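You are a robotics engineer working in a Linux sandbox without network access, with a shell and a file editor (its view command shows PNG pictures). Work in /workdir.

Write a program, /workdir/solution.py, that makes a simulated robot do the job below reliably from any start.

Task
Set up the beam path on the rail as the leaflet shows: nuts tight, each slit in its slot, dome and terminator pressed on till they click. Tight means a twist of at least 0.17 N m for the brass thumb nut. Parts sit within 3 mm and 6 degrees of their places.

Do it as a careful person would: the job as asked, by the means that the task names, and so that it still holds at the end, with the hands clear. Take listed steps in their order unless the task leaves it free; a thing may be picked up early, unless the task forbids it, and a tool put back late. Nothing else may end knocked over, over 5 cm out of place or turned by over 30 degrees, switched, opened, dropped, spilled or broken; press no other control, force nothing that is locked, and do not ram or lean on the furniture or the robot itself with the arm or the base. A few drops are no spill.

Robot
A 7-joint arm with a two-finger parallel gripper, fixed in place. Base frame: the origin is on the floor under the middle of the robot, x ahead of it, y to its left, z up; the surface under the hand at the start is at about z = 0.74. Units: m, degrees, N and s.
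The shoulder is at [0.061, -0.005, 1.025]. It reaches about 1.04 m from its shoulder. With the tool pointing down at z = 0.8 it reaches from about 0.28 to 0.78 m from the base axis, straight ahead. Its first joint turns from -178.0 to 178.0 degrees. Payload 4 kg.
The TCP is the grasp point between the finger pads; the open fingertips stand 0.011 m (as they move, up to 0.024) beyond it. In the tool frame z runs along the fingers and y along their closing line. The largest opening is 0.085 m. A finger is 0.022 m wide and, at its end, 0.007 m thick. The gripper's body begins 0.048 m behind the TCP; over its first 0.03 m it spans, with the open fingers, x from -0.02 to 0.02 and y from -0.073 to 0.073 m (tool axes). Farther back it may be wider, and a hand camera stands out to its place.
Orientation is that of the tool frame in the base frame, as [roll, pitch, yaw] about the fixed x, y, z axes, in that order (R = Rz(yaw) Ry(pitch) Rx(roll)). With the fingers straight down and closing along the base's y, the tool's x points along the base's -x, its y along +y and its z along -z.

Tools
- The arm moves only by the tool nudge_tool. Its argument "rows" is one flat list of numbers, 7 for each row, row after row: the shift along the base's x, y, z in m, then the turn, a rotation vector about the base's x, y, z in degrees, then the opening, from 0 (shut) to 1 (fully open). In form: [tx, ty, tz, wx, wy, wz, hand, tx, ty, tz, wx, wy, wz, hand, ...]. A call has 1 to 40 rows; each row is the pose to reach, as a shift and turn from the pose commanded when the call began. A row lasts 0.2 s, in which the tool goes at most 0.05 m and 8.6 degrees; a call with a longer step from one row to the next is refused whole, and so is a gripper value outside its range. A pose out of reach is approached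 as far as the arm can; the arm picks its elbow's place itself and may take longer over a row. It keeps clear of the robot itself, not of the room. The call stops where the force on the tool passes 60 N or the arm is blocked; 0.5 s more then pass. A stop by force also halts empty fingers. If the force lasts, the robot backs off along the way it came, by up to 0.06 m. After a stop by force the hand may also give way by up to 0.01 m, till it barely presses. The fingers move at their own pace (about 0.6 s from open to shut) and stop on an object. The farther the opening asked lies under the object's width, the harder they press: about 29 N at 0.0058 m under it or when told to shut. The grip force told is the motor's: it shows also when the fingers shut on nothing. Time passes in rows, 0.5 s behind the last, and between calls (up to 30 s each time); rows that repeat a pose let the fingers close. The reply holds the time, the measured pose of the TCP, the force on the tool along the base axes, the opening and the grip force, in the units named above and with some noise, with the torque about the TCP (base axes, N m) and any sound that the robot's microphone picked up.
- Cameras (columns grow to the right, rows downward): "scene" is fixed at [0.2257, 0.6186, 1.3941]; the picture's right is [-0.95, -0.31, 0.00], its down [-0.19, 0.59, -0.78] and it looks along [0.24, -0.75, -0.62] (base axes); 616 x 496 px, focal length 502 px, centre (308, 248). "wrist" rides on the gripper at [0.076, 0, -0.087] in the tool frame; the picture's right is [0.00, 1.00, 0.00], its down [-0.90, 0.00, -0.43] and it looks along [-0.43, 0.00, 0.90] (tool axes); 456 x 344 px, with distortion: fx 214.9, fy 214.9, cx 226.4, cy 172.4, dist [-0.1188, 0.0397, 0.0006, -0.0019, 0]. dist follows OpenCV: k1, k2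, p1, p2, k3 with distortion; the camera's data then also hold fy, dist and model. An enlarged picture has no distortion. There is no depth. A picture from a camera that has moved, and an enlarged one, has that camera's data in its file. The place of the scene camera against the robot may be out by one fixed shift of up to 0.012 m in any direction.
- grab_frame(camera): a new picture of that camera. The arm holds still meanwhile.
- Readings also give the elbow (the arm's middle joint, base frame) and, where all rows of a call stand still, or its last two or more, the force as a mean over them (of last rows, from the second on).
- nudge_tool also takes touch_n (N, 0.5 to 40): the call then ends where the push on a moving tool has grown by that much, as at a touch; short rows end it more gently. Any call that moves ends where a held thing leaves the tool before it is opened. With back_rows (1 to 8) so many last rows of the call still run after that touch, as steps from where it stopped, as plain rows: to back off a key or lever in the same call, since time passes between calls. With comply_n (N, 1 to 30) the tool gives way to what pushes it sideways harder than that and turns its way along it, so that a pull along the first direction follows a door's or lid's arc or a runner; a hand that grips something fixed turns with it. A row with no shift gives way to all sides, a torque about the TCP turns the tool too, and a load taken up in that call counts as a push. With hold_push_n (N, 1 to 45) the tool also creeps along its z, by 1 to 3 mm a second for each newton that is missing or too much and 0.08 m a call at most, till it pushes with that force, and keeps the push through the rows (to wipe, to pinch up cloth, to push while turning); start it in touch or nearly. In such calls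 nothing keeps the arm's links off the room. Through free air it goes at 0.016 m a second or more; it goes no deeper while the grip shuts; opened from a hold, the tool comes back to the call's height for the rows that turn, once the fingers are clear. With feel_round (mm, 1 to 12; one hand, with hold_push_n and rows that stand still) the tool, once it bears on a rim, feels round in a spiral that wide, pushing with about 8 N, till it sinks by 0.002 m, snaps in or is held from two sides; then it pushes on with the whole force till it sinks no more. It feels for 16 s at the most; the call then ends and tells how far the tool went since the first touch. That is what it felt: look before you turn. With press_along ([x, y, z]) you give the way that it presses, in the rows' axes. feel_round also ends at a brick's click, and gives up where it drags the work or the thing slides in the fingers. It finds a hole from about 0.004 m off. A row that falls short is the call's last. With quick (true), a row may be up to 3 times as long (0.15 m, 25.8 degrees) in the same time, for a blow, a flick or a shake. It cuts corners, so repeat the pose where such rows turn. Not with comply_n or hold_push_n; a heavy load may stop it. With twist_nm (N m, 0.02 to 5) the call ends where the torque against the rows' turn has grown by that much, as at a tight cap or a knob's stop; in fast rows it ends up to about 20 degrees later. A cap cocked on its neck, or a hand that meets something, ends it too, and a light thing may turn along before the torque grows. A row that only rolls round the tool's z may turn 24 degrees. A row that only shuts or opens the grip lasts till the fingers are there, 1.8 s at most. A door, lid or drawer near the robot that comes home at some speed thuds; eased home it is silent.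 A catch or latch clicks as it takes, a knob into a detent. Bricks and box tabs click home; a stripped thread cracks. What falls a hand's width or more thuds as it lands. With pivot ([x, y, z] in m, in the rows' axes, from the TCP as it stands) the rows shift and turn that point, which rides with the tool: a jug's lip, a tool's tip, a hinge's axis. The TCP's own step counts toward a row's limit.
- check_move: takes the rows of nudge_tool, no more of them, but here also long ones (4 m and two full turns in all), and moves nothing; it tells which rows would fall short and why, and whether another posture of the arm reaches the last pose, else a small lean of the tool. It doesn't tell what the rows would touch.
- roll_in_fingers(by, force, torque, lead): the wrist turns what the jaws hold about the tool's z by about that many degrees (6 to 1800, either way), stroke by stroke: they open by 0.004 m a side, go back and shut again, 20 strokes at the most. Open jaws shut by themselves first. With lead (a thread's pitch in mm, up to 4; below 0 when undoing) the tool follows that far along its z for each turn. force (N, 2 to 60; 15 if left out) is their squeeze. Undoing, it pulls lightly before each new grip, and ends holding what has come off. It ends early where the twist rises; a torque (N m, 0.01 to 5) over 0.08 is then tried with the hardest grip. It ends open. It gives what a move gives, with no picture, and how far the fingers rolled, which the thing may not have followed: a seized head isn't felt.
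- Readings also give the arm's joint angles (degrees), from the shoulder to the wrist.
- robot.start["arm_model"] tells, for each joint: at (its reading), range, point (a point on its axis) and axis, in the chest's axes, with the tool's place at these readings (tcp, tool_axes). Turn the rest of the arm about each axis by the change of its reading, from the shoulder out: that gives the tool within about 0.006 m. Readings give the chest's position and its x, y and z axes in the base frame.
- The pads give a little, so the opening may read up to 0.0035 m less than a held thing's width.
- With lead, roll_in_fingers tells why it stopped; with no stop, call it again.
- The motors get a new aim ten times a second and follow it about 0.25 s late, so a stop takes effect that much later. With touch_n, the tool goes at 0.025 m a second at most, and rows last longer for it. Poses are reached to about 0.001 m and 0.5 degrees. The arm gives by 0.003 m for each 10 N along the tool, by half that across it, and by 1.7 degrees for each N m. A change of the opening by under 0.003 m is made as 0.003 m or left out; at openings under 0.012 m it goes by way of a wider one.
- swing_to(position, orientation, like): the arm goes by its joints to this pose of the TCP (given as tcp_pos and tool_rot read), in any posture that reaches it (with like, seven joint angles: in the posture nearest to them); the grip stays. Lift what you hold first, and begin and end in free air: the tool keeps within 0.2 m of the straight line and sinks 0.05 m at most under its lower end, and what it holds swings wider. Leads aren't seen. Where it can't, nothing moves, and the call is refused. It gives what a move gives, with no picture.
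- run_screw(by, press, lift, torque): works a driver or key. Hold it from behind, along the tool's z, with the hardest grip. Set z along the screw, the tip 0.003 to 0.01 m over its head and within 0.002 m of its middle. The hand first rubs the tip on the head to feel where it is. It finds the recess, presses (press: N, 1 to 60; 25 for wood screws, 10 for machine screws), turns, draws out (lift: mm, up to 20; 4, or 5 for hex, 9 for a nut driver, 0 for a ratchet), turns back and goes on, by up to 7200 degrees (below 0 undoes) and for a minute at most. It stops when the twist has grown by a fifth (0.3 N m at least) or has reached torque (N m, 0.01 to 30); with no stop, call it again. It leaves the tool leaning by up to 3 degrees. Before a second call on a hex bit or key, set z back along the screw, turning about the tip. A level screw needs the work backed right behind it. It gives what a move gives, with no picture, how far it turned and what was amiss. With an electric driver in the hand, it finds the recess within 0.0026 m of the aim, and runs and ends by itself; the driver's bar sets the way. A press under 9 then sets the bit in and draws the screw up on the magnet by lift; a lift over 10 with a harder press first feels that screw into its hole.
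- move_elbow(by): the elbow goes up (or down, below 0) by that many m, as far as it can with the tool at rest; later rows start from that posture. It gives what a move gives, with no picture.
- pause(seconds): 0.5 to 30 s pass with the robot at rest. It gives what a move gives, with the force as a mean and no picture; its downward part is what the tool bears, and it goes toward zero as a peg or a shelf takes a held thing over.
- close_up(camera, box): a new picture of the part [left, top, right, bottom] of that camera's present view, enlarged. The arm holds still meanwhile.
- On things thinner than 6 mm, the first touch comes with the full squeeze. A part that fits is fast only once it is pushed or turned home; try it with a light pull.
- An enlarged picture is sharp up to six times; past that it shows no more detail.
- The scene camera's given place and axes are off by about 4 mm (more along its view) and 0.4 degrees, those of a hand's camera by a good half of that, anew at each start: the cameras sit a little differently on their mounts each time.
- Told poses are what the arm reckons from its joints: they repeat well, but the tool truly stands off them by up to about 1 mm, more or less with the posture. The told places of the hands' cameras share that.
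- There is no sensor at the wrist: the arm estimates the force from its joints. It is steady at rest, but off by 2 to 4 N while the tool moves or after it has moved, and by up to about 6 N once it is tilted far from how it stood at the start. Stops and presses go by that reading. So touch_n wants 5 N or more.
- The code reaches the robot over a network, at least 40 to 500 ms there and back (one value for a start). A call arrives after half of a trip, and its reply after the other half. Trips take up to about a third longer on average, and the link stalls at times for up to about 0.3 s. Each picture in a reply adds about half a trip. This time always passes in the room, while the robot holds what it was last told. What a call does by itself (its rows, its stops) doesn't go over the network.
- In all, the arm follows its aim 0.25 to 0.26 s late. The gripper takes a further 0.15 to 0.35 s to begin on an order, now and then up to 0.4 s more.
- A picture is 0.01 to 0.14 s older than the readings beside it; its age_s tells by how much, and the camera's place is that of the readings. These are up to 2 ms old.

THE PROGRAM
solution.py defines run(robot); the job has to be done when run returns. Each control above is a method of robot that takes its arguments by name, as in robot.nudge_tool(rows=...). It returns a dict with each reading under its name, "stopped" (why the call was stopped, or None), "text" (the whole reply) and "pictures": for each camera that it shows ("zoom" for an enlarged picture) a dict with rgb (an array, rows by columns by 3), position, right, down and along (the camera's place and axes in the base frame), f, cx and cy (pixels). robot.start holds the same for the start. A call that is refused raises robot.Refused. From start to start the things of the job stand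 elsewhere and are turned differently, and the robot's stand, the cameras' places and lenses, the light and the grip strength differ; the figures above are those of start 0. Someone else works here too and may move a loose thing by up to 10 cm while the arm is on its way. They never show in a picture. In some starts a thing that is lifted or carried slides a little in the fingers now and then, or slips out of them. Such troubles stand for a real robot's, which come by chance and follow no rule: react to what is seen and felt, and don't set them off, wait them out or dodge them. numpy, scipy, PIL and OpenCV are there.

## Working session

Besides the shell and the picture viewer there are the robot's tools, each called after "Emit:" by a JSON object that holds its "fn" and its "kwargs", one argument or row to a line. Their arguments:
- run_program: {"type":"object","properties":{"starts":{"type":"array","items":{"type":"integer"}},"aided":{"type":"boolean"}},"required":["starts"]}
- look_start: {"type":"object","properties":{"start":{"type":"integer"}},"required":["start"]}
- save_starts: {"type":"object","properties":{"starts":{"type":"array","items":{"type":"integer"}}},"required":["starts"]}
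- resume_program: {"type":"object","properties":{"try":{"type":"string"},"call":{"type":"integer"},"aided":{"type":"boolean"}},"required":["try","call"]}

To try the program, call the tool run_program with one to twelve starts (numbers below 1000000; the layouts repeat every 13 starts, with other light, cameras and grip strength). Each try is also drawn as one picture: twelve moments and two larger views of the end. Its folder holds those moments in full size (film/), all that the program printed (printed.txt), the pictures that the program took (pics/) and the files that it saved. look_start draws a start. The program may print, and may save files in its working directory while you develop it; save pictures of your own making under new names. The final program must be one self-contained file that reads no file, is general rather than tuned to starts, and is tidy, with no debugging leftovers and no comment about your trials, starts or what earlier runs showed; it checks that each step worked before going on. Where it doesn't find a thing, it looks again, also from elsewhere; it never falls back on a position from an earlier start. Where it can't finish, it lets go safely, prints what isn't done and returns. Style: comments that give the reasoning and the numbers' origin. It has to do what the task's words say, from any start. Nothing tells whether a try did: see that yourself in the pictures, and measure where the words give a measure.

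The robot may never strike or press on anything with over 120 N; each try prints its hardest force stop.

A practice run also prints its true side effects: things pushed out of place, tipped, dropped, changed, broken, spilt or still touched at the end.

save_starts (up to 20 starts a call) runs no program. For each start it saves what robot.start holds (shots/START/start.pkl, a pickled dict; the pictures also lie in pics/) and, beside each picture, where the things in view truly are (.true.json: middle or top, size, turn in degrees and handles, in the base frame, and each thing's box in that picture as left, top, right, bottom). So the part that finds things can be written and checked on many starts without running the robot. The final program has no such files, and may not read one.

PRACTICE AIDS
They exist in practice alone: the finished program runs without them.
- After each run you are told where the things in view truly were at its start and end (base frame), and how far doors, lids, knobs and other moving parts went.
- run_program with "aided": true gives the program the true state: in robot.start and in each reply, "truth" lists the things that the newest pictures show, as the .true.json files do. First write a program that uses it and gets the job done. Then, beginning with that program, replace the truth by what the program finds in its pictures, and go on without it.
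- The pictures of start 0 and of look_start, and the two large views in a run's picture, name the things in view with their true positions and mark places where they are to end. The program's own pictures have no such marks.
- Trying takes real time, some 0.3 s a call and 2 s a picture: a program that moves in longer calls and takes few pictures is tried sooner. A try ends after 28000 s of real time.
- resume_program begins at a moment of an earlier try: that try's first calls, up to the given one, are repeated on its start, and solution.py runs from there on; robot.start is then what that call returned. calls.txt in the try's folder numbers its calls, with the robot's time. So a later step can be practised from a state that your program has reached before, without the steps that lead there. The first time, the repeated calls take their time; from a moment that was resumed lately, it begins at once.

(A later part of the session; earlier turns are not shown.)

```bash
cd /workdir; cat dev/src/f_world.py
```

```text
# ------------------------------------------------------------------ the wrist camera

class Eyes:
    """Takes pictures with the wrist camera, and finds places to take them from."""

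    def __init__(self, arm):
        self.arm, self.mount = arm, Mount(2.3 * MM, 0.25)
        self.lens = arm.robot.start["pictures"]["wrist"]
        self.in_tool = inverse(arm.tool) @ camera_pose(self.lens)
        self.size = np.array(self.lens["rgb"].shape[1::-1])
        self.station, self.shift = arm.tool, np.zeros(3)

    def _view(self, picture):
        if max(apart(self.station, self.arm.tool)) > 0.5 or apart(self.station, self.arm.tool)[0] > 0.002:
            self.station, self.shift = self.arm.tool, np.zeros(3)
        return View(picture, self.mount, [hand_at(self.arm.tool, self.arm.opening, True)], self.shift)

    def wide(self):
        return self._view(self.arm.call("grab_frame", camera="wrist")["pictures"]["wrist"])

    def close(self, point, width, across=0.0, down=0.0):
        """An enlarged picture that is some metres wide at a point, shifted by across and down (m) from it."""
        q = apply(inverse(self.arm.tool @ self.in_tool @ self.mount.error), point) + [across, down, 0]
        xy = q[:2] / max(q[2], 0.05)
        middle = xy / (1 + 0.11 * min(xy @ xy, 1)) * self.lens["f"] + [self.lens["cx"], self.lens["cy"]]    # barrel lens
        half = self.size / 2 * np.clip(width / np.linalg.norm(q) * self.lens["f"] / self.size[0], 1 / 6, 0.95)
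        middle = np.clip(middle, half, self.size - half)
        box = np.r_[middle - half, middle + half].round(1).tolist()
        return self._view(self.arm.call("close_up", camera="wrist", box=box)["pictures"]["zoom"])

    def stations(self, point, distance, count, room, blinds):
        """Tool poses from which the camera sees a point steeply, clear of the fingers, and from different sides."""
        aim = self.in_tool[:3, :3] @ unit(np.array([0, -0.2, 1]))
        leans = [np.zeros(3)] + [turn(UP, a) @ [np.radians(t), 0, 0] for t in (14, 28) for a in range(0, 360, 45)]
        R = np.array([leaning(lean, yaw) for lean in leans for yaw in range(0, 360, 20)])
        tools = np.array([pose(point - r @ (self.in_tool[:3, 3] + distance * aim), r) for r in R])
        rays = R @ aim
        cost = strain(tools) + ((angle_between(rays, -UP) - 28) / 8) ** 2 + (angle_between(R[:, :, 2], -UP) / 30) ** 2
        chosen, crowding = [], angle_between(R[:, :, 0], self.arm.tool[:3, 0]) / 120
        while len(chosen) < count and np.isfinite(cost.min()):
            k = np.argmin(cost + crowding)
            cost[k] = np.inf
            if (room.gap(hand_at(tools[k], WIDE_OPEN), 0.03) >= 0.03
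                    and not hidden_by(blinds, point[None] + 0.015 * UP, apply(tools[k], self.in_tool[:3, 3]))[0]):
                crowding = crowding * bool(chosen) + (np.maximum(48 - angle_between(rays, rays[k]), 0) / 10) ** 2
                chosen.append(tools[k])
        return sorted(chosen, key=lambda tool: abs(wrist_roll(posture(tool)[0]) - self.arm.joints[6]))


def table_colour(views):
    """The colour of the commonest pale, even surface at the bench's height within the arm's reach."""
    ground = np.array([turn(UP, a) @ [r, 0, TABLE] for r in np.arange(0.35, 0.8, 0.02) for a in range(0, 360, 2)])
    colours = []
    for view in views:
        pixels = view.project(ground)
        pixels = pixels[view.inside(pixels, 30) & ~hidden_by(view.hand, ground, view.eye)]
        change = np.hypot(*(np.abs(sample(g, pixels)).mean(1) for g in view.gradient))
        colours.append(sample(cv2.blur(view.rgb, (3, 3)), pixels)[change < 2.5])
    colours = np.vstack(colours).astype(float)
    colour = np.median(colours[colours.sum(1) > 0.72 * np.percentile(colours.sum(1), 95)], 0)     # the floor is about half as bright
    for _ in range(3):
        colour = np.median(colours[np.abs(colours / colour - 1).max(1) < 0.12], 0)
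    return colour


# ------------------------------------------------------------------ what lies where

# In the order in which they are looked for: what is found first can't be mistaken for what follows.
LARGE = {"teal": 1, "silver": 1, "detector": 1, "stage": 1, "screen": 1}
SMALL = {"red": 1, "blue": 1, "green": 1, "purple": 1, "orange": 2, "powder": 1, "dome": 1, "yellow": 1, "nut": 4,
         "terminator": 1, "white": 1}
# Likeness: a right pose scores over 0.43 from close by; a right part in a wrong pose, 0.2 to 0.4.
SURE, LIKELY, POSSIBLE = 0.43, 0.36, 0.22


class Bench:
    """What is known of the things on the bench, and the ways to look at them."""

    def __init__(self, arm):
        self.arm, self.eyes = arm, Eyes(arm)
        self.rail = self.tray = self.mat = self.bare_table = None
        self.furniture, self.loose, self.mounted, self.last_seen = [], [], [], {}
        self.failed_grasps, self.phantoms = [], []      # tool poses; parts that were seen but not felt
        self.unsought = set()                           # the kinds that may have gone astray since the last search

    def things(self, *but):
        return [t for t in [self.rail, self.tray, self.mat] + self.mounted + self.loose if t not in but]

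    def room(self, *but):
        return Room(self.things(*but) + self.furniture)

    def missing(self, kind):
        held = [self.arm.held] if self.arm.held else []
        return {**LARGE, **SMALL}[kind] - sum(t.name == kind for t in self.loose + self.mounted + held)

    def forget(self, thing):
        self.last_seen[thing.name] = thing
        self.unsought.add(thing.name)
        for group in (self.loose, self.mounted):
            if thing in group:
                group.remove(thing)

    def last_poses(self, kind):
        return [self.last_seen[kind].T] if kind in self.last_seen else []

    def overview(self):
        """Sweep the camera high over the bench and find the large things; if one is missed, sweep back between the first stops."""
        arm, views = self.arm, []
        arm.start_afresh()
        for widest, least in ((90, POSSIBLE), (105, 0.15)):     # the parts on the dark tray hide half of its colour
            for azimuth in np.arange(widest, -widest - 1, -30) * math.copysign(1, arm.tool[1, 3]):
                arm.line(lookout(azimuth), 0.04)
                arm.raise_elbow()
                views.append(self.eyes.wide())
            self.eyes.mount.table_colour = table_colour(views)
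            maps, found = Maps(views, (-0.6, -1.05), (1.1, 1.05), 6 * MM), []
            for kind in ("rail", "tray", "mat", "leaflet"):
                found.append(find_upright(kind, maps, views, [TABLE + RAIL_HEIGHT * MM * (kind == "rail")], found)[0])
            log("overview", [(t.name, round(t.likeness, 2), t.T[:2, 3], round(heading(t.T[:3, 0]))) for t in found])  # dev
            if min(t.likeness for t in found) > least:
                self.rail, self.tray, self.mat, leaflet = found
                self.furniture = [Thing("easel", SHAPES["easel"], leaflet.T)]
                self.furniture += [Thing(kind, SHAPES[kind], self.tray.T) for kind in ("cart", "basket")]
                bare = ndimage.distance_transform_edt(ndimage.median_filter(maps.get("table", 0), 3) > 55) * maps.step
                self.bare_table = np.stack(np.broadcast_arrays(maps.xs, maps.ys[:, None], TABLE, bare), -1)[::3, ::3].reshape(-1, 4)
                return views
        raise Trouble("the rail, the two trays and the leaflet were not all found")

    def survey(self):
        """Find everything, and how the camera truly sits on the hand."""
        views = self.overview()
        places = sorted([(self.tray.centre, 0.22), (self.mat.centre, 0.17)], key=lambda p: np.linalg.norm(p[0] - self.arm.tool[:3, 3]))
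        scans = [self.scan(*place) for place in places]
        views += scans[0] + scans[1]
        # Known to lie flat on the bench, these three fix the camera's height as well.
        for reaches in ((5, 4, 3, 2), (1.4, 1, 0.7, 0.5)):
            fit([Tether(t, (8, 8, 0.05), (0.03, 0.03, 2)) for t in self.things()], views, reaches, mounts=[self.eyes.mount])
        log("mount", mm(self.eyes.mount.error[:3, 3]), np.degrees(to_twist(self.eyes.mount.error)[3:]))  # dev
        for (centre, half), scan in sorted(zip(places, scans), key=lambda pair: pair[0][1]):
            self.take_stock(scan, centre, half + 0.05, SMALL if half > 0.2 else LARGE)
        self.settle_doubts([t for t in self.loose if t.name in SMALL], POSSIBLE)

    def scan(self, centre, half, points=()):
        """Enlarged pictures of a square of the bench, or only of some points in it, from three sides."""
        def tiles(size):                    # 35 mm of overlap: every part shows whole, or nearly, in one
            count = math.ceil((2 * half - 0.035) / (size - 0.035))
            return (np.arange(count) - (count - 1) / 2) * min(size - 0.035, 2 * half / count)

        width, views, room = min(0.24, 3 * half), [], self.room()
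        for tool in self.eyes.stations(centre, 0.36 if half > 0.08 else 0.26, 3, room, self.furniture + [self.rail]):
            try:
                self.arm.travel(tool, room, WIDE_OPEN)
            except Trouble:
                log("no way to a station")  # dev
                continue
            views += ([self.eyes.close(point, 0.2) for point in points]
                      or [self.eyes.close(centre, width, across, down) for across in tiles(width) for down in tiles(0.754 * width)])
        if len(by_station(views)) < 2:
            raise Trouble("a place on the bench can't be seen from two sides")
        return views

    def confirm(self, thing, views, give=(1.5, 1.5, 0.4)):
        """Refit a thing that should still rest where it was, and tell whether it does."""
        trial, others = thing.at(thing.T), neighbours_of(thing, self.things())
        refit(Tether(trial, give if len(views) == 1 else 1.5, (1.5, 1.5, 3)), views, others)
        score = likeness(trial, views, others)
        log("confirm", thing.name, "was", thing.likeness, "now", score, "moved", mm(trial.centre - thing.centre), apart(trial.T, thing.T)[1])  # dev
        snap("confirm %s %.2f" % (thing.name, score), views[0], [trial], others)  # dev
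        if score > 0.75 * min(thing.likeness, SURE):
            thing.T = trial.T
            return True
        return False

    def take_stock(self, views, centre, half, kinds):
        """Check the parts known to lie in a scanned square, and look in it for the missing ones."""
        def shown(thing):
            return [v for v in closest_views(views, thing.centre, thing.shape.radius) if v.shows(thing.centre, 0.01)]

        def unclaimed(thing, rivals):
            return all(np.linalg.norm(thing.centre - t.centre) > (0.011 if t.name == thing.name else 0.005)
                       for t in self.loose + self.mounted + rivals)

        @functools.cache
        def by_outline(kind):
            return [find_by_outline(kind, maps, views, self.things())]

        def candidates(kind):
            if kind in LARGE:
                return by_outline(kind)
            found, sure, spare = [], [], 5 if kind in ("white", "terminator") else 2        # their colours are common ones
            for spot in itertools.islice(votes.peaks(MARK.get(kind, kind), self.things() + self.furniture[:1]), 14):
                if len(sure) == self.missing(kind) or len(found) - len(sure) > spare:
                    break
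                if all(t.distance(spot[None])[0] > 0.006 for t in sure + self.things() if t.name == kind):
                    thing = best_pose(kind, spot, views, self.things() + sure, self.last_poses(kind))
                    found += [thing] * unclaimed(thing, sure)
                    sure = [t for t in found if t.likeness > SURE + 0.05]
            return found

        def accept(found, least):
            log("  candidates", [(t.name, round(t.likeness, 2)) for t in found]) if found else None  # dev
            for thing in sorted(found, key=lambda t: -t.likeness):
                thing.likeness = likeness(thing, closest_views(views, thing.centre, 0.03), self.things())
                if self.missing(thing.name) and thing.likeness > least and unclaimed(thing, self.phantoms * (thing.likeness < SURE)):
                    self.loose.append(thing)
                    new.append(thing)

        for thing in list(self.loose):
            if len(shown(thing)) >= 2 and not self.confirm(thing, shown(thing)):
                self.forget(thing)
        low, high = np.r_[centre[:2] - half, TABLE + 0.003], np.r_[centre[:2] + half, TABLE + 0.11]
        maps, votes, new = Maps(views, low, high, 2.5 * MM), Votes(views, low, high), []
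        # What is sure comes first. It then masks its own colours and excuses what it hides, and the rest compete.
        for kind in filter(self.missing, kinds):
            accept(candidates(kind), SURE + 0.05)
        for kind in filter(self.missing, kinds):        # its colour may be turned away, or lost against what it lies on
            accept(by_outline(kind), SURE + 0.05)
        accept([thing for kind in filter(self.missing, kinds) for thing in candidates(kind)], POSSIBLE)
        for thing in new:
            near, others = closest_views(views, thing.centre, 0.03) or views, neighbours_of(thing, self.things())
            fit([Tether(thing, 1, 3)], near, (0.7, 0.45), others)
            thing.likeness, corners = likeness(thing, near, others), apply(thing.T, thing.shape.corners)
            if sum(any(np.mean(v.inside(v.project(corners), 0) & v.clear[v.cells(v.project(corners))]) > 0.7 for v in group)
                   for group in by_station(views)) < 2:
                thing.likeness = min(thing.likeness, SURE - 0.05)       # what only one side shows may fit by chance
            log("found", thing.name, thing.likeness, thing.centre, "tilt", round(angle_between(thing.T[:3, 2], UP)))  # dev
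            snap("found %s %.2f" % (thing.name, thing.likeness), near[0], [thing], self.things())  # dev
        return new

    def inspect(self, thing, anew=True):
        """Look at a part from close by, and work out its pose anew: at once, or if it is not as thought."""
        centre = thing.centre
        views = self.scan(centre, thing.shape.radius + 0.012)
        if anew:
            self.forget(thing)
        return self.take_stock(views, centre, thing.shape.radius + 0.03, [thing.name])

    def settle_doubts(self, finds, least):
        """Inspect the finds that are not sure, and drop those that then stay under a likeness."""
        for thing in finds:
            for found in self.inspect(thing) if thing in self.loose and thing.likeness < SURE else ():
                if found.likeness < least * (0.75 if found.name == "screen" else 1):        # its thin blade shows poorly
                    self.loose.remove(found)

    def hunt(self, kind, most=None):
        """Look for a missing part in at most so many places: round where it was last seen, then ever farther off,
        and last of all there once more, content with a poorer likeness. Tells whether it was found."""
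        start = self.last_seen.get(kind, self.mat if kind in LARGE else self.tray).centre
        spots = self.bare_table[(self.bare_table[:, 3] > 0.02) & (np.hypot(*self.bare_table[:, :2].T) < 0.85), :3]
        spots, places = np.vstack([start, self.rail.centre, self.tray.centre, self.mat.centre, spots]), []
        while len(spots):
            places.append((spots[np.linalg.norm(spots - start, axis=1).argmin()], 0.15, LIKELY))
            spots = spots[np.linalg.norm((spots - places[-1][0])[:, :2], axis=1) > 0.18]
        places.insert(3, (start, 0.07, LIKELY))
        wanted = self.missing(kind)
        for centre, half, least in (places + [(start, 0.15, POSSIBLE)])[:most]:
            log("hunt", kind, centre)  # dev
            centre = np.r_[centre[:2], TABLE + 0.03]
            with contextlib.suppress(Trouble):
                self.settle_doubts(self.take_stock(self.scan(centre, half), centre, half + 0.04, {**LARGE, **SMALL}), least)
            if self.missing(kind) < wanted:
                return True
        return False

    def catch_up(self):
        """Look nearby for whatever has gone astray, even if it isn't needed yet: it may lie in the way."""
        for kind in filter(self.missing, sorted(self.unsought)):
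            self.hunt(kind, 4)
        self.unsought.clear()

    def on_rail(self, thing):
        return bool(np.all(np.abs(self.rail.local(thing.centre) - self.rail.shape.centre)[:2] < (self.rail.shape.high - self.rail.shape.centre)[:2]))

    def free_spots(self, near):
        """Bare places on the bench, well within reach and far from other things: the best first."""
        spots = self.bare_table[(self.bare_table[:, 3] > 0.045) & (np.abs(np.hypot(*self.bare_table[:, :2].T) - 0.53) < 0.17), :3]
        clear = np.min([t.distance(spots + 0.01 * UP) for t in self.room().things], 0)
        cost = np.maximum(0.1 - clear, 0) / 0.01 + np.linalg.norm(spots - near, axis=1) / 0.1 + np.abs(np.hypot(*spots[:, :2].T) - 0.53) / 0.05
        while len(spots):
            spot = spots[cost.argmin()]
            yield spot
            far = np.linalg.norm(spots - spot, axis=1) > 0.1
            spots, cost = spots[far], cost[far]

    def assembly(self):
        """The rail and all that is mounted on it, as one thing."""
        return Thing("rail", Shape.joined([(t.shape, inverse(self.rail.T) @ t.T) for t in [self.rail] + self.mounted]), self.rail.T)

    def refit_rail(self, views, others=(), give=1.2):
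        """Fit the assembly, and tell whether it was within some times the give (mm) of where it should be."""
        whole, others = self.assembly(), self.things(self.rail, *self.mounted) + list(others)
        # It lies flat on the bench; the room in height and tilt is for the arm's told pose, which errs with the posture.
        whole.T = flat_pose(*whole.T[:2, 3], TABLE + RAIL_HEIGHT * MM, heading(whole.T[:3, 0]))
        refit(Tether(whole, (give, give, 0.5), (0.12, 0.12, give / 3)), views, others, 900, give)
        support, _ = edge_support(whole, views, others, 0.5 * MM)
        log("rail support", support, "moved", mm(whole.centre - apply(self.rail.T, whole.shape.centre)), apart(whole.T, self.rail.T)[1])  # dev
        if support > 0.33:                  # a right fit has 0.5 to 0.95
            self.move_rail(whole.T)
        return support > 0.33

    def find_rail(self):
        """Find the rail again after it was shifted."""
        centre, whole = self.rail.centre, self.assembly()
        views = self.scan(centre, 0.24)
        maps = Maps(views, centre[:2] - 0.2, centre[:2] + 0.2, 4 * MM)
        found = find_upright("rail", maps, views, [self.rail.T[2, 3]], self.loose, model=whole.shape)[0]
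        log("find rail", found.likeness, mm(found.centre - whole.centre))  # dev
        if found.likeness > POSSIBLE:
            self.move_rail(found.T)
        self.refit_rail(views)

    def move_rail(self, T):
        change = T @ inverse(self.rail.T)
        for thing in [self.rail] + self.mounted:
            thing.T = change @ thing.T
```

```bash
cd /workdir; cat dev/src/g_plan.py; cat dev/drops.py dev/quick.py dev/sumlog.py
```

```text
# ------------------------------------------------------------------ planning grasps

def pinches(kind):
    """Where the pads can hold a part: the axis they close along, from where to where, a cost for a poor place,
    and the flat faces there as (from, to) along each of the two other axes, all in mm.
    The poor places only serve to get a part out of a corner."""
    if kind in WINDOWS:
        plate, cap = (8, 8) if kind == "orange" else (2, 4.5)
        return [(1, -15, 15, 0, [(1 - cap, cap - 1, 33, 45), (0.5 - plate, plate - 0.5, 1, 32)]),
                (0, -cap, cap, 0, [(-14, 14, 1 if kind == "orange" else 33, 45)]), (2, 0, 46, 2, [(-plate, plate, -14, 14)])]
    holder = [(1, -22, 22, 0, [(-14, 14, 20, 48)]), (1, -22, 22, 2, [(-46, 46, 20, 48)])]
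    return {"silver": holder, "teal": holder,
            "stage": [(0, -23.7, 23.7, 0, [(-2, 2, 19.5, 29)]), (0, -8.8, 8.8, 4, [(40, 56, 10, 27)])],
            "detector": [(1, -23, 23, 0, [(-14, 14, 30, 59)]), (0, -20.5, 25.8, 2, [(-14, 14, 30, 57)])],
            "screen": [(0, -5, 5, 0, [(-4, 4, 26, 49)]), (2, 0, 50, 3, [(-4, 4, -4, 4)]), (0, -1.4, 1.4, 4, [(-55, -20, 34, 48)])],
            "nut": [(1, -12.4, 12.4, 0, [(-1, 1, 5.5, 15)]), (2, 0, 15, 2, [(-6, 6, -6, 6)])],
            "powder": [(1, -17.5, 17.5, 0, [(-1.5, 1.5, 0.5, 13.5)])],       # never by its face, which holds the powder
            "dome": [(1, -12.4, 12.4, 0, [(-1, 1, 0.5, 15.5)]), (2, 0, 24.4, 3, [(-3, 3, -3, 3)])],
            "terminator": [(1, -7.6, 7.6, 0, [(-1, 1, 7.5, 24)]), (2, 0, 25.8, 2, [(-3, 3, -3, 3)]),
                           (1, -3.9, 3.9, 3, [(-1, 1, 0.5, 6.5)])]}[kind]


@functools.cache
def grasps(kind):
    """Tool poses in a part's frame that hold it, with their widths (mm) and a cost for a poor hold."""
    tools, widths, costs, shape = [], [], [], SHAPES[kind]
    for axis, low, high, poor, faces in pinches(kind):
        closing, (first, second), width = np.eye(3)[axis], np.delete(np.eye(3), axis, 0), round(high - low, 1)
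        face = np.array([u * first + v * second for u0, u1, v0, v1 in faces
                         for u in np.linspace(u0, u1, round(u1 - u0) + 1) for v in np.linspace(v0, v1, round(v1 - v0) + 1)])
        hand, body = hand_shape(round(width) + 6), np.vstack([shape.points, shape.skin])
        for lean in [0] if shape.round and axis == 2 else range(-165, 181, 15):
            z = turn(closing, lean) @ -second
            x, along = np.cross(closing, z), face @ z
            for depth, aside in itertools.product((3, 4.5, 6, 7.5, 9, 11, 14, 18), (0, -4, 4, -7, 7, -10, 10, -13, 13)):
                tip = along.min() + depth
                middle = (face[along <= (tip if lean else np.inf)] @ x).mean() + aside
                held = face[(along <= tip) & (np.abs(face @ x - middle) <= 10.5)]
                # What keeps the part from swinging between the pads is how far the held patch spreads.
                spread = np.sqrt(held.var(0).sum()) if len(held) > 6 else 0
                tool = pose(((tip - fingertip(width)) * z + middle * x + (low + high) / 2 * closing) * MM, np.c_[x, closing, z])
                if spread > 1.5 and tip < along.max() + 9 and hand.gap(apply(inverse(tool), body), MM) >= MM:
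                    for side in (0, 180) if len(symmetries(kind)) == 1 or axis == 2 else (0,):
                        tools.append(tool @ flat_pose(0, 0, 0, side))
                        widths.append(width)
                        # The camera sees little of a part that is pinched across a thin side.
                        costs.append(poor + 6 / spread + 4 / depth + (aside / 8) ** 2 * 0.5 + min(abs(lean) / 45, 2) * 0.5 + (width < 12))
    return np.array(tools), np.array(widths), np.array(costs)


def awkwardness(tools, widths):
    """A cost for tool poses (grasps by copies) from the arm's strain and the hand's lean; infinite into the table,
    where the arm could not draw back along the fingers and straight up, and where the wrist would be close to flipping over."""
    lean = angle_between(tools[..., :3, 2], -UP)
    cost = np.where(lean < 66, (lean / 40) ** 2, np.inf)
    for width in np.unique(widths):
        rows, columns = np.nonzero(np.isfinite(cost) & (widths == width)[:, None])
        some = tools[rows, columns]
        lowest = (some[:, 2, :3] @ hand_shape(round(width)).corners.T).min(1, initial=np.inf) + some[:, 2, 3]
        ways_out = np.stack([some, backed(some, 0.06), shifted(some, 0.06 * UP)])
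        joints = posture(ways_out)[0]
        steady = np.isfinite(strain(ways_out, 165)) & (np.abs(joints[..., 4]) < np.where(joints[..., 5] > 5, 90, 30))
        cost[rows, columns] += np.where(steady.all(0) & (lowest > TABLE + 0.6 * MM), strain(some), np.inf)
    return cost


class Surroundings:
    """Clearance costs: fingers may all but graze what is heavy, and keep farther from what is loose."""

    def __init__(self, bench, part, least=1.0, least_firm=0.6):
        self.firm = Room(t for t in bench.room(part).things if t not in bench.loose)
        self.loose = Room(t for t in bench.loose if t is not part)
        self.least, self.least_firm, self.failed = least, least_firm, bench.failed_grasps

    def sifted(self, tools, widths, costs):
        """The costs of tool poses (grasps by copies), made infinite where the fingertips alone have no room."""
        for width in np.unique(widths):
            rows, columns = np.nonzero(np.isfinite(costs) & (widths == width)[:, None])
            tips = [(x, side * (width / 2 + y), fingertip(width + 6)) for x in (-11, -4, 4, 11) for y in (3, 10) for side in (1, -1)]
            points = apply_each(tools[rows, columns], np.multiply(tips, MM)).reshape(-1, 3)
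            for room, least in ((self.firm, self.least_firm), (self.loose, self.least)) if len(rows) else ():
                for thing in itertools.compress(room.things, np.linalg.norm(room.centres - points.mean(0), axis=1) < room.radii + 0.08):
                    blocked = (thing.shape.gaps(thing.local(points), MM) < min(least, 0.6) * MM).reshape(len(rows), -1).any(1)
                    costs[rows[blocked], columns[blocked]] = np.inf
        return costs

    def cost(self, hands):
        firm, loose = 2.0, 4.0
        for hand in hands:
            firm = min(firm, self.firm.gap(hand, firm * MM) / MM)
            loose = min(loose, self.loose.gap(hand, loose * MM) / MM) if firm > self.least_firm else loose
            if firm <= self.least_firm or loose < self.least:
                return np.inf
        return 0.3 * (2 - firm) ** 2 + 0.15 * (4 - loose) ** 2

    def taking(self, tool, width):
        """The cost of coming in along the fingers to a grasp, and the opening to do it with."""
        shut = self.cost([hand_at(tool, width)])
        for spare, cost in ((12, 0), (6, 0.7)) if np.isfinite(shut) else ():
            cost += self.cost(hand_at(backed(tool, back), width + spare) for back in (0, 0.012, 0.03, 0.055))
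            if np.isfinite(cost):
                again = sum(np.linalg.norm((T - tool)[:3, 3]) < 0.012 and abs(T[:3, 1] @ tool[:3, 1]) > 0.9 for T in self.failed)
                return max(cost, shut) + 2 * again ** 2, width + spare
        return np.inf, None

    def putting(self, tool, width, shorts):
        """The cost of coming down to a pose and leaving it open, with the opening and how far short (m) to stop.
        Clearance counts more than in taking, as the part will lie in the fingers up to a millimetre off the plan."""
        for short, (spare, cost) in itertools.product(shorts, ((10, 0), (6, 0.3))):
            cost += 3 * self.cost(hand_at(shifted(tool, (short + rise) * MM * UP), width + wider)
                                  for rise, wider in ((0, 0), (0, spare), (15, spare), (40, spare)))
            if np.isfinite(cost):
                return cost + 0.2 * short, (width + spare, short * MM)
        return np.inf, None


Taking = collections.namedtuple("Taking", "cost grasp skew width opening")      # grasp: the tool in the part's frame
Putting = collections.namedtuple("Putting", "goal opening short")


def cheapest(check, poses, rough, limit=np.inf):
    """(cost, index, details) of the best pose under a limit. The rough costs are lower bounds, so the
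    slow check is only needed till no pose that is left can do better."""
    found = None
    for k in np.argsort(rough):
        if rough[k] >= limit:
            break
        cost, details = check(poses[k])
        if rough[k] + cost < limit:
            limit, found = rough[k] + cost, (rough[k] + cost, k, details)
    return found


def plan_putting(held, width, goals, around, shorts, goal_costs=0.0):
    """The cheapest of the goals for a part as it is held, or None. The part may be let go some mm
    short of its goal (shorts) where it then slides home by itself."""
    tools = goals @ inverse(held.T)
    put = cheapest(lambda tool: around.putting(tool, width, shorts), tools, awkwardness(tools[None], np.array([width]))[0] + goal_costs)
    return put and Putting(goals[put[1]], *put[2])


def plan_taking(thing, goals, around, shorts, goal_costs=0.0, straight=False, skew=0):
    """The cheapest grasp that is free both where the part lies and at one of the goals, or None.
    The hand may come in skewed by some degrees; the closing pads then turn the part square."""
    (tools, widths, costs), skew = grasps(thing.name), flat_pose(0, 0, 0, skew)
    if straight:
        kept = (tools[:, 2, 2] < -0.999) & (np.abs(tools[:, :2, 3]).max(1) < 0.1 * MM)
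        tools, widths, costs = tools[kept], widths[kept], costs[kept]
    copies = symmetries(thing.name)
    picks = (thing.T @ copies)[None] @ (tools @ skew)[:, None]
    pick_costs = around.sifted(picks, widths, awkwardness(picks, widths))
    kept = np.isfinite(pick_costs).any(1)
    tools, widths, costs, picks, pick_costs = (column[kept] for column in (tools, widths, costs, picks, pick_costs))
    places = goals[None] @ tools[:, None]
    place_costs = awkwardness(places, widths) + goal_costs
    best, limit, bounds = None, np.inf, costs + pick_costs.min(1) + place_costs.min(1)
    for g in np.argsort(bounds):
        if bounds[g] >= limit:
            break
        take = cheapest(lambda tool: around.taking(tool, widths[g]), picks[g], pick_costs[g], limit - costs[g] - place_costs[g].min())
        put = take and cheapest(lambda tool: around.putting(tool, widths[g], shorts), places[g], place_costs[g], limit - costs[g] - take[0])
        if put:
            best = Taking(costs[g] + put[0] + take[0], copies[take[1]] @ tools[g] @ skew, skew, widths[g], take[2])
            limit = best.cost - 0.15        # a gain smaller than this isn't worth the search
    return best


def level_roll(thing):
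    """Turn a round part's frame about its axis till its y lies level, as the pads best close that way."""
    z = thing.T[:3, 2]
    if thing.shape.round and abs(z[2]) < 0.99:
        y = unit(np.cross(UP, z))
        thing.T = pose(thing.T[:3, 3], np.c_[np.cross(y, z), y, z])


def lying_on(thing, others):
    """The loose things that a straight lift of this one would carry along or throw over."""
    def overlap(other, rise):
        return -other.shape.gaps(other.local(apply(thing.T, thing.shape.probes) + rise * MM * UP), 0).min()

    return [o for o in others if o is not thing and np.linalg.norm(o.centre - thing.centre) < o.shape.radius + thing.shape.radius
            and o.centre[2] > thing.centre[2] and max(overlap(o, rise) for rise in (3, 6, 10, 15, 20)) > overlap(o, 0) + 1.8 * MM]


def parked(thing, spot):
    """A part in each of the ways that it can rest on a spot, with a cost where it may topple."""
    for rest, tipping in rests(thing.name):
        for yaw in range(0, 360, 360 if thing.shape.round and abs(rest[2, 2]) > 0.99 else 30):
            part = thing.at(flat_pose(*spot, yaw) @ rest)
            level_roll(part)
            yield part, 6 * (tipping < 5 and not thing.shape.round)        # a slit that stands on its 4 mm edge
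import random as _random
_DROP = dict(rng=None, done=set(), seat=None, p=0.5)
_move0, _fill0 = Arm.move, Job.fill
def _move(self, *legs):
    rng = _DROP['rng'] = _DROP['rng'] or _random.Random(float(self.robot.start['pictures']['wrist']['f']))
    poses = [T for p in legs for T in p + p[-1:]][:-1]
    if self.held and len(poses) > 12 and _DROP['seat'] not in _DROP['done']:
        _DROP['done'].add(_DROP['seat'])
        if rng.random() < _DROP['p']:
            k = rng.randrange(3, len(poses) - 3)
            log('INJECT', self.held.name, (poses[k] @ self.held.T)[:3, 3])
            self.follow(poses[:k + 3], [0] * (k - 1) + [self.grip + 15] * 4)
            self.fingers(0)
            raise Trouble('inject: still held')
    _move0(self, *legs)
def _fill(self, seat):
    _DROP['seat'] = self.seats.index(seat)
    try: _fill0(self, seat)
    except Stuck as e:
        log('STUCK', e); print('STUCK', e)
        if seat.kind in STATIONS: raise
def _do(self):
    self.bench.survey()
    for seat in self.seats: self.fill(seat)
Arm.move, Job.fill, Job.do = _move, _fill, _do
print0 = print
def print(*a, **k):
    if not str(a[0]).startswith(('Trying', 'Not done')) or k: print0(*a, **k)
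def _quick_screw(self, seat):
    arm = self.arm; start = arm.aim; nut = self.release()
    arm.follow([start @ flat_pose(0, 0, 0, 7)]); arm.fingers(32); arm.withdraw(0.05 * UP)
    seat.T = pose((0, STUD_Y * MM, (FOOT + 6.3) * MM))
    return nut, True
Job.screw_down = _quick_screw
# usage: sumlog.py run-prefix...  : the eventful lines of each log
import sys,glob,re
for pre in sys.argv[1:]:
    for d in sorted(glob.glob(f'/workdir/runs/{pre}*')):
        L=open(d+'/log.txt').read().splitlines(); print('==',d.split('/')[-1],L[-1][:60])
        for l in L:
            m=re.search(r'found (\w+) ([\d.]+)',l)
            if re.search(r'TROUBLE|AFRESH|INJECT|STUCK|CRASH|Error|REFUSED|hunt|parked|felt round|REVIEW|on top|find rail|no way|roll ',l) or (m and float(m.group(2))<0.43): print(l[:170])
        try: print('   printed:',[x for x in open(d+'/printed.txt').read().splitlines() if not x.startswith('Trying')][-6:])
        except Exception: pass
```

```bash
cd /workdir; cat dev/src/e_arm.py
```

```text
# ------------------------------------------------------------------ the arm

# Lengths from robot.start["arm_model"]; the joints' ranges are j4 <= 145, |j6| <= 117, |j7| <= 175.
SHOULDER, UPPER_ARM, FOREARM, WRIST_TO_TCP = np.array([0.06, 0.0, 1.025]), 0.4208, 0.3143, 0.3095
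DOWN = np.diag([-1.0, 1.0, -1.0])
WIDE_OPEN = 85.0


class Trouble(Exception):
    """A step went wrong in a way that a fresh look and another try may mend."""


class Stuck(Exception):
    """The job can't be carried on."""


class Refusal(Trouble):
    """The robot turned a call down, and nothing moved."""


class Slipped(Trouble):
    def __init__(self, load):
        super().__init__(f"the {load.name} part slipped out of the fingers")
        self.load = load


def posture(tool):
    """Joint angles for tool poses with the elbow straight over the line from shoulder to wrist, and that line."""
    x, z = tool[..., :3, 0], tool[..., :3, 2]
    wrist = tool[..., :3, 3] - WRIST_TO_TCP * z - SHOULDER
    span = np.linalg.norm(wrist, axis=-1)

    def corner(a, b, opposite):
        return np.arccos(np.clip((a * a + b * b - opposite * opposite) / (2 * a * b), -1, 1))

    def dot(a, b):
        return np.sum(a * b, -1)

    j2 = np.arccos(wrist[..., 2] / span) - corner(UPPER_ARM, span, FOREARM)
    j4 = np.pi - corner(UPPER_ARM, FOREARM, span)
    out = unit(wrist * [1, 1, 0])
    side = np.cross(UP, out)
    forearm = out * np.sin(j2 + j4)[..., None] + UP * np.cos(j2 + j4)[..., None]
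    under = dot(z, np.cross(side, forearm))
    bend = np.where(1.2 * under < -np.abs(dot(z, side)), -1.0, 1.0)         # bent backwards only within 50 degrees of straight up
    x_at_zero = np.cross(z, unit(np.cross(forearm, z))) * bend[..., None]
    joints = [np.arctan2(out[..., 1], out[..., 0]), j2, 0 * j2, j4, np.arctan2(-bend * dot(z, side), bend * under),
              bend * np.arccos(np.clip(dot(forearm, z), -1, 1)), np.arctan2(dot(np.cross(x, x_at_zero), z), dot(x, x_at_zero))]
    return np.degrees(np.stack(joints, -1)), wrist


def wrist_roll(joints):
    """The last joint's angle; where the wrist is nearly straight, joint 5 turns about the same axis."""
    return wrapped(joints[..., 6] + joints[..., 4] * np.clip((40 - np.abs(joints[..., 5])) / 20, 0, 1))


def strain(tool, most_roll=150):
    """A cost for tool poses: 0 where the arm is at ease, rising near its limits, infinite past them."""
    joints, wrist = posture(tool)
    span, out, bend = np.linalg.norm(wrist, axis=-1), np.hypot(wrist[..., 0], wrist[..., 1]), joints[..., 5]
    cost = np.clip((28 - bend) / 20, 0, 1.25) ** 2         # with the wrist straight, small moves swing the whole arm
    for value, easy, limit in ((span, 0.69, 0.727), (span, 0.31, 0.262), (out, 0.23, 0.16), (np.abs(bend), 100, 114),
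                               (np.abs(wrist_roll(joints)), 90, most_roll)):
        excess = np.maximum((value - easy) / (limit - easy), 0)
        cost = cost + np.where(excess > 1, np.inf, 2 * excess ** 2)
    return cost


def keeps_posture(poses):
    """Whether the arm can pass through some poses as posture() reckons. The last joint must not wrap round, and a wrist
    that gets nearly straight has to bend again in about the same plane, or the arm flips it over."""
    joints = posture(poses)[0]
    bend = np.minimum(np.abs(joints[:, 5]) / 20, 1)
    swivel = (joints[:, 4] * bend)[np.r_[True, bend[1:-1] == 1, True]]
    return np.abs(np.diff(swivel)).max() < 55 and np.abs(np.diff(wrist_roll(joints))).max() < 150


def leaning(lean, yaw):
    """The tool's axes: pointing down, turned by yaw (degrees), then leaned by a rotation vector (radians)."""
    return Rotation.from_rotvec(lean).as_matrix() @ turn(UP, yaw) @ DOWN


def lookout(azimuth):
    """A tool pose high over the bench. Leaning out by 36 degrees, the picture runs from the robot's foot to the leaflet's top."""
    place = apply(flat_pose(*SHOULDER[:2], 0, np.clip(azimuth, -60, 60)), (0.44, 0, 1.22))
    return pose(place, turn(UP, azimuth) @ leaning((0, -np.radians(36), 0), 180))


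def leg(start, goal, step, degrees, long_way=False, eased=True):
    """Tool poses along a straight line, at most a step (m) and some degrees apart. Lean and yaw change
    evenly, so that the hand never tips farther than at the ends; long_way takes the yaw the other way round."""
    leans = [rotation_between(-UP, T[:3, 2]) for T in (start, goal)]
    yaws = [heading((lean.T @ T[:3, :3] @ DOWN)[:, 0]) for lean, T in zip(leans, (start, goal))]
    leans = Rotation.from_matrix(leans).as_rotvec()
    spin = wrapped(yaws[1] - yaws[0])
    spin -= math.copysign(360, spin) * long_way
    way, tip = goal[:3, 3] - start[:3, 3], leans[1] - leans[0]
    count = max(np.linalg.norm(way) / step, (abs(spin) + np.degrees(np.linalg.norm(tip))) / degrees)
    s = np.linspace(0, 1, math.ceil(count * (1.5 if eased else 1) + 1e-6) + 1)[1:]
    return [pose(start[:3, 3] + k * way, leaning(leans[0] + k * tip, yaws[0] + k * spin))
            for k in (s * s * (3 - 2 * s) if eased else s)]


class Arm:
    """The robot's controls, in terms of tool poses and openings in mm."""

    def __init__(self, robot):
        self.robot, self.asked = robot, WIDE_OPEN
        self.held, self.grip = None, 0.0            # the thing in the fingers, posed in the tool frame, and its width
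        self.heard = ""                             # the sounds since this was last cleared
        self.headroom = 0.085                       # things may have been moved unseen, and the tallest is 78 mm
        self._read(robot.start)
        self.aim = self.tool                        # the pose last asked for, from which rows count

    def _read(self, reply):
        self.tool = pose(reply["tcp_pos"], Rotation.from_euler("xyz", reply["tool_rot"], degrees=True).as_matrix())
        self.opening, self.joints = reply["grip_width"] / MM, np.array(reply["joint angles"])
        self.elbow, self.force, self.stopped = np.array(reply["elbow"]), np.array(reply["force"]), reply.get("stopped")
        self.heard += str(reply.get("heard", ""))
        self.text = reply.get("text", "")  # dev

    def call(self, name, **arguments):
        try:
            reply = getattr(self.robot, name)(**arguments)
        except self.robot.Refused as refusal:
            raise Refusal(f"{name} was refused: {refusal}") from None
        if "tcp_pos" in reply:
            self._read(reply)
        if self.held and self.opening < self.grip - 4:
            load, self.held, self.aim = self.load, None, self.tool
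            raise Slipped(load)
        return reply

    @property
    def hand(self):
        return hand_at(self.tool, self.opening)

    @property
    def load(self):
        """What the fingers hold, posed in the base frame."""
        return self.held.at(self.tool @ self.held.T)

    def follow(self, poses, openings=None, **options):
        """A row for each pose. Tells whether a stop ended the move early."""
        steps = list(zip(poses, openings or itertools.repeat(self.asked)))
        while steps:
            rows, start = [], self.aim
            while steps and len(rows) < 40 and not (rows and np.linalg.norm(rows[-1][3:6]) > 155):
                end, self.asked = steps.pop(0)
                rows.append(np.r_[(end - start)[:3, 3], Rotation.from_matrix(end[:3, :3] @ start[:3, :3].T).as_rotvec(degrees=True),
                                  self.asked / WIDE_OPEN])
            self.call("nudge_tool", rows=np.round(rows, 5).ravel().tolist(), **options)
            if self.stopped or "hold_push_n" in options:
                self.aim = self.tool
                return bool(self.stopped)
            # Each move misses its aim anew by some 0.35 mm, so only a large or a lasting miss is worth heeding,
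            # and only while no load bends the arm.
            share = 0 if np.abs(self.force).max() > 7 else 0.2 if apart(end, self.tool)[0] < 2 * MM else 1
            self.aim = end @ from_twist(share * to_twist(inverse(end) @ self.tool))
        return False

    def move(self, *legs):
        """Go through free air along lists of poses, with a halt at each corner that the lag would cut."""
        poses = [T for poses in legs for T in poses + poses[-1:]]
        if self.follow(poses[:-1]):
            self.headroom = min(self.headroom + 0.04, 0.2)
            raise Trouble(f"the arm was stopped on its way: {self.stopped}")
        distance, degrees = apart(self.tool, poses[-1])
        if distance > 0.008 or degrees > 3:
            raise Trouble("the arm fell short of its aim")

    def line(self, goal, step=0.025):
        self.move(leg(self.aim, goal, step, 6))

    def withdraw(self, way):
        """Leave a contact. Under load the arm stands off its aim, so this move makes no claim to arrive."""
        self.follow(leg(self.aim, shifted(self.aim, way), 0.015, 6))

    def feel(self, goal, newtons=8, step=1.5 * MM):
        """Creep towards a pose; tells whether a touch came first. The stop acts 0.25 s late and the arm
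        gives 0.3 to 0.6 mm a newton, so rows of 1.5 mm add up to 6 N to the touch."""
        return self.follow(leg(self.aim, goal, step, 2, eased=False), touch_n=newtons)

    def feel_round(self):
        """From a touch on a rim, spiral till the held part finds its hole."""
        self.follow([self.aim] * 3, hold_push_n=10, feel_round=4, press_along=[0, 0, -1])

    def fingers(self, opening):
        self.asked = float(np.clip(opening, 0, WIDE_OPEN))
        self.follow([self.aim])

    def start_afresh(self):
        """Rise clear of everything, and swing into the posture that posture() reckons with, at any lookout that the arm finds a way to."""
        self.withdraw(0.1 * UP)
        self.withdraw(0.48 * unit(self.tool[:3, 3] * [1, 1, 0]) + 1.15 * UP - self.tool[:3, 3])
        for goal in sorted(map(lookout, range(-60, 61, 15)), key=lambda goal: apart(goal, self.tool)[0]):
            with contextlib.suppress(Refusal):
                self.call("swing_to", position=goal[:3, 3].tolist(), like=posture(goal)[0].tolist(),
                          orientation=Rotation.from_matrix(goal[:3, :3]).as_euler("xyz", degrees=True).tolist())
                self.aim = self.tool
                if not self.stopped:
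                    return
        raise Trouble("the arm found no way to its working posture")

    @property
    def flipped(self):
        """Whether the wrist is bent the other way round than posture() reckons; its joints' limits then lie elsewhere."""
        return abs(self.joints[4]) > (65 if self.joints[5] < -15 else 135)

    def raise_elbow(self):
        """Rows let the elbow wander aside, while strain() reckons with it on top."""
        sag = SHOULDER[2] + UPPER_ARM * math.cos(math.radians(posture(self.tool)[0][1])) - self.elbow[2]
        if sag > 0.015:
            self.call("move_elbow", by=sag + 0.02)
            log("  elbow", sag, self.joints)  # dev

    def travel(self, goal, room, opening=None):
        """Go up, across and down to a pose; by way of a fresh start if there is no other, or if the wrist flips over."""
        def go():
            routes = (route(self.aim, goal, max(self.opening, 0 if self.held else opening), self.held, room, self.headroom, margin)
                      for margin in (0.015, 0.007, 0.003))
            legs = [leg(start, end, 0.03 if self.held else 0.04, 7.5, long_way) for start, end, long_way in next(filter(None, routes), ())]
            if opening != self.asked and len(legs) > 1:     # the fingers change only once they are clear
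                self.move(legs.pop(0))
            if legs:
                self.asked = opening
                self.move(*legs)
            return bool(legs)

        opening = self.asked if opening is None else opening
        if self.flipped or not go() or self.flipped:
            log("AFRESH", self.joints)  # dev
            self.start_afresh()
            if not go():
                raise Trouble("no free way leads to the next pose")
        self.raise_elbow()


def route(start, goal, opening, held, room, headroom, margin):
    """Legs (start, end, long_way) of a short free way between two tool poses, or None.

    The way is sought over stops above both ends, and stops drawn in to where the arm is at ease. Legs count as
    free till the best way uses them, so that only a few have to be checked.
    """

    def bodies(tool):
        return [hand_at(tool, opening)] + ([held.at(tool @ held.T)] if held else [])

    def gap(tool):
        return min(room.gap(body, margin) for body in bodies(tool))

    def lowest(tool):
        return min(apply(body.T, body.shape.corners)[:, 2].min() for body in bodies(tool))

    @functools.cache
    def free(a, b):
        """Which way round the hand can turn on a leg, or None. Only straight up from an end may it pass closer than the margin."""
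        least = min(gap(stops[a]), gap(stops[b]), margin + 1.5 * MM) - 1.5 * MM if across[a, b] < 0.004 and spin[a, b] < 2 else margin
        for long_way in (False, True):
            poses = np.array([stops[a]] + leg(stops[a], stops[b], 0.02, 10, long_way, eased=False))
            reached = np.isfinite(strain(poses, 168))
            if reached[reached.argmax() * (a == 0):].all() and keeps_posture(poses) and all(gap(T) >= least for T in poses[1:]):
                return long_way
        return None

    stops, floor = [], TABLE + headroom * (np.linalg.norm((goal - start)[:2, 3]) > 0.06)
    for end in (start, goal):
        stops += [shifted(end, rise * UP) for rise in (0.02, 0.04, 0.06, 0.09, 0.12, 0.16, 0.21, 0.27, max(floor - lowest(end), 0.01))]
        stops += [shifted(end, rise * UP - inward * unit(end[:3, 3] * [1, 1, 0])) for rise in (0.07, 0.13) for inward in (0.05, -0.05)]
    for place in (start[:3, 3], goal[:3, 3], (start + goal)[:3, 3] / 2):
        out = unit(place * [1, 1, 0])
        stops += [pose(out * radius + (floor + rise) * UP, leaning((0, 0, 0), heading(out) + 180 + yaw))
                  for radius in (0.42, 0.6) for rise in (0.07, 0.15, 0.25) for yaw in (-60, 60)]
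    stops = np.array([start, goal] + [T for T in stops if np.isfinite(strain(T, 168)) and gap(T) >= margin])
    way = stops[:, None, :3, 3] - stops[:, :3, 3]
    across, low = np.hypot(way[..., 0], way[..., 1]), np.maximum(floor - np.array([lowest(T) for T in stops]), 0)
    spin = np.degrees(np.arccos(np.clip((np.einsum("aij,bij->ab", stops[:, :3, :3], stops[:, :3, :3]) - 1) / 2, -1, 1)))
    # In seconds; going across under the headroom costs far more than rising to it.
    cost = 0.8 + np.maximum(np.linalg.norm(way, axis=-1) / 0.13, spin / 25) + 3000 * across * np.maximum(low, low[:, None])
    for _ in range(150):
        total, before = dijkstra(cost, indices=0, return_predecessors=True)
        if np.isinf(total[1]):
            break
        path = [1]
        while path[0]:
            path.insert(0, before[path[0]])
        blocked = next((pair for pair in zip(path, path[1:]) if free(*pair) is None), None)
        if blocked is None:
            return [(stops[a], stops[b], free(a, b)) for a, b in zip(path, path[1:])]
        cost[blocked] = np.inf
    return None


class Room:
    """The table and the things on it, for clearance checks."""

    def __init__(self, things):
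        self.things = list(things)
        self.points = [apply(thing.T, thing.shape.probes) for thing in self.things]
        self.centres = np.array([thing.centre for thing in self.things]).reshape(-1, 3)
        self.radii = np.array([thing.shape.radius for thing in self.things])

    def gap(self, body, most):
        """The least distance (m) between a body and the room, if that is under most."""
        probes = apply(body.T, body.shape.probes)
        low, high = probes.min(0), probes.max(0)
        most = min(most, low[2] - TABLE)
        away = np.linalg.norm(self.centres - np.clip(self.centres, low, high), axis=1) - self.radii
        near = np.flatnonzero(away < max(most, 0))
        if len(near):
            most = body.shape.gap(body.local(np.vstack([self.points[k] for k in near])), most)
        for k in near[self.radii[near] > 0.04]:     # a corner can get between the samples of a wide face
            most = self.things[k].shape.gap(self.things[k].local(probes), most)
        return most
```

```bash
cd /workdir; python3 dev/sumlog.py 022_start8 | head -60; python3 dev/sumlog.py 022_start9 | head -30
```

```text
== 022_start8 [137 596s] END 574 MB 189 s cpu
[60 135s] found screen 0.371 [0.617 0.223 0.774] tilt 2
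[87 302s] INJECT stage [0.602 0.06  0.859]
[89 310s] TROUBLE the stage part slipped out of the fingers
[89 310s] hunt stage [0.626 0.009 0.874]
[105 369s] hunt stage [0.462 0.084 0.74 ]
[120 439s] hunt stage [ 0.804 -0.024  0.74 ]
[135 496s] found stage 0.364 [0.94  0.137 0.762] tilt 168
[135 499s] TROUBLE a place on the bench can't be seen from two sides
[135 503s] TROUBLE a place on the bench can't be seen from two sides
[135 506s] TROUBLE a place on the bench can't be seen from two sides
[135 511s] TROUBLE a place on the bench can't be seen from two sides
[135 515s] TROUBLE a place on the bench can't be seen from two sides
[135 520s] TROUBLE a place on the bench can't be seen from two sides
[135 526s] TROUBLE a place on the bench can't be seen from two sides
[135 532s] TROUBLE a place on the bench can't be seen from two sides
[135 536s] TROUBLE a place on the bench can't be seen from two sides
[135 539s] TROUBLE a place on the bench can't be seen from two sides
[135 543s] TROUBLE a place on the bench can't be seen from two sides
[135 546s] TROUBLE a place on the bench can't be seen from two sides
[135 550s] TROUBLE a place on the bench can't be seen from two sides
[135 553s] TROUBLE a place on the bench can't be seen from two sides
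[135 557s] TROUBLE a place on the bench can't be seen from two sides
[135 560s] TROUBLE a place on the bench can't be seen from two sides
[135 564s] TROUBLE a place on the bench can't be seen from two sides
[135 567s] TROUBLE a place on the bench can't be seen from two sides
[135 571s] TROUBLE a place on the bench can't be seen from two sides
[135 571s] STUCK the stage part on the rail could not be mounted
   printed: ['STUCK the stage part on the rail could not be mounted', 'Stopped: the stage part on the rail could not be mounted.']
== 022_start9 [356 1569s] END 583 MB 543 s cpu
[59 124s] found screen 0.324 [0.539 0.164 0.775] tilt 2
[59 179s] found powder 0.38 [ 0.36  -0.271  0.748] tilt 1
[90 323s] hunt silver [ 0.241 -0.072  0.784]
[106 393s] hunt silver [0.39 0.03 0.74]
[121 454s] hunt silver [ 0.408 -0.15   0.74 ]
[138 529s] hunt silver [ 0.241 -0.072  0.784]
[145 591s] hunt silver [ 0.318 -0.312  0.74 ]
[160 653s] found silver 0.248 [ 0.421 -0.45   0.798] tilt 93
[167 712s] found silver 0.299 [ 0.353 -0.5    0.778] tilt 173
[167 712s] hunt silver [0.336 0.21  0.74 ]
[182 777s] hunt silver [0.518 0.178 0.752]
[197 834s] hunt silver [ 0.624 -0.078  0.74 ]
[213 888s] hunt silver [ 0.642 -0.258  0.74 ]
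[230 938s] found silver 0.264 [ 0.741 -0.364  0.769] tilt 176
[236 982s] found silver 0.267 [ 0.822 -0.412  0.771] tilt 177
[236 982s] hunt silver [ 0.318 -0.528  0.74 ]
[252 1046s] found silver 0.238 [ 0.349 -0.517  0.801] tilt 112
[258 1108s] found silver 0.293 [ 0.345 -0.539  0.78 ] tilt 178
[258 1108s] hunt silver [ 0.606 -0.438  0.74 ]
[274 1180s] found silver 0.255 [ 0.46  -0.421  0.793] tilt 113
[280 1236s] hunt silver [0.786 0.012 0.74 ]
[296 1293s] found silver 0.31 [0.688 0.148 0.801] tilt 88
[302 1336s] hunt silver [ 0.462 -0.654  0.74 ]
[317 1397s] hunt silver [ 0.318 -0.762  0.74 ]
[332 1451s] hunt silver [ 0.241 -0.072  0.784]
[347 1507s] found silver 0.27 [0.309 0.105 0.794] tilt 115
[354 1555s] STUCK the silver part is nowhere to be seen
   printed: ['STUCK the silver part is nowhere to be seen', 'Stopped: the silver part is nowhere to be seen.']
```

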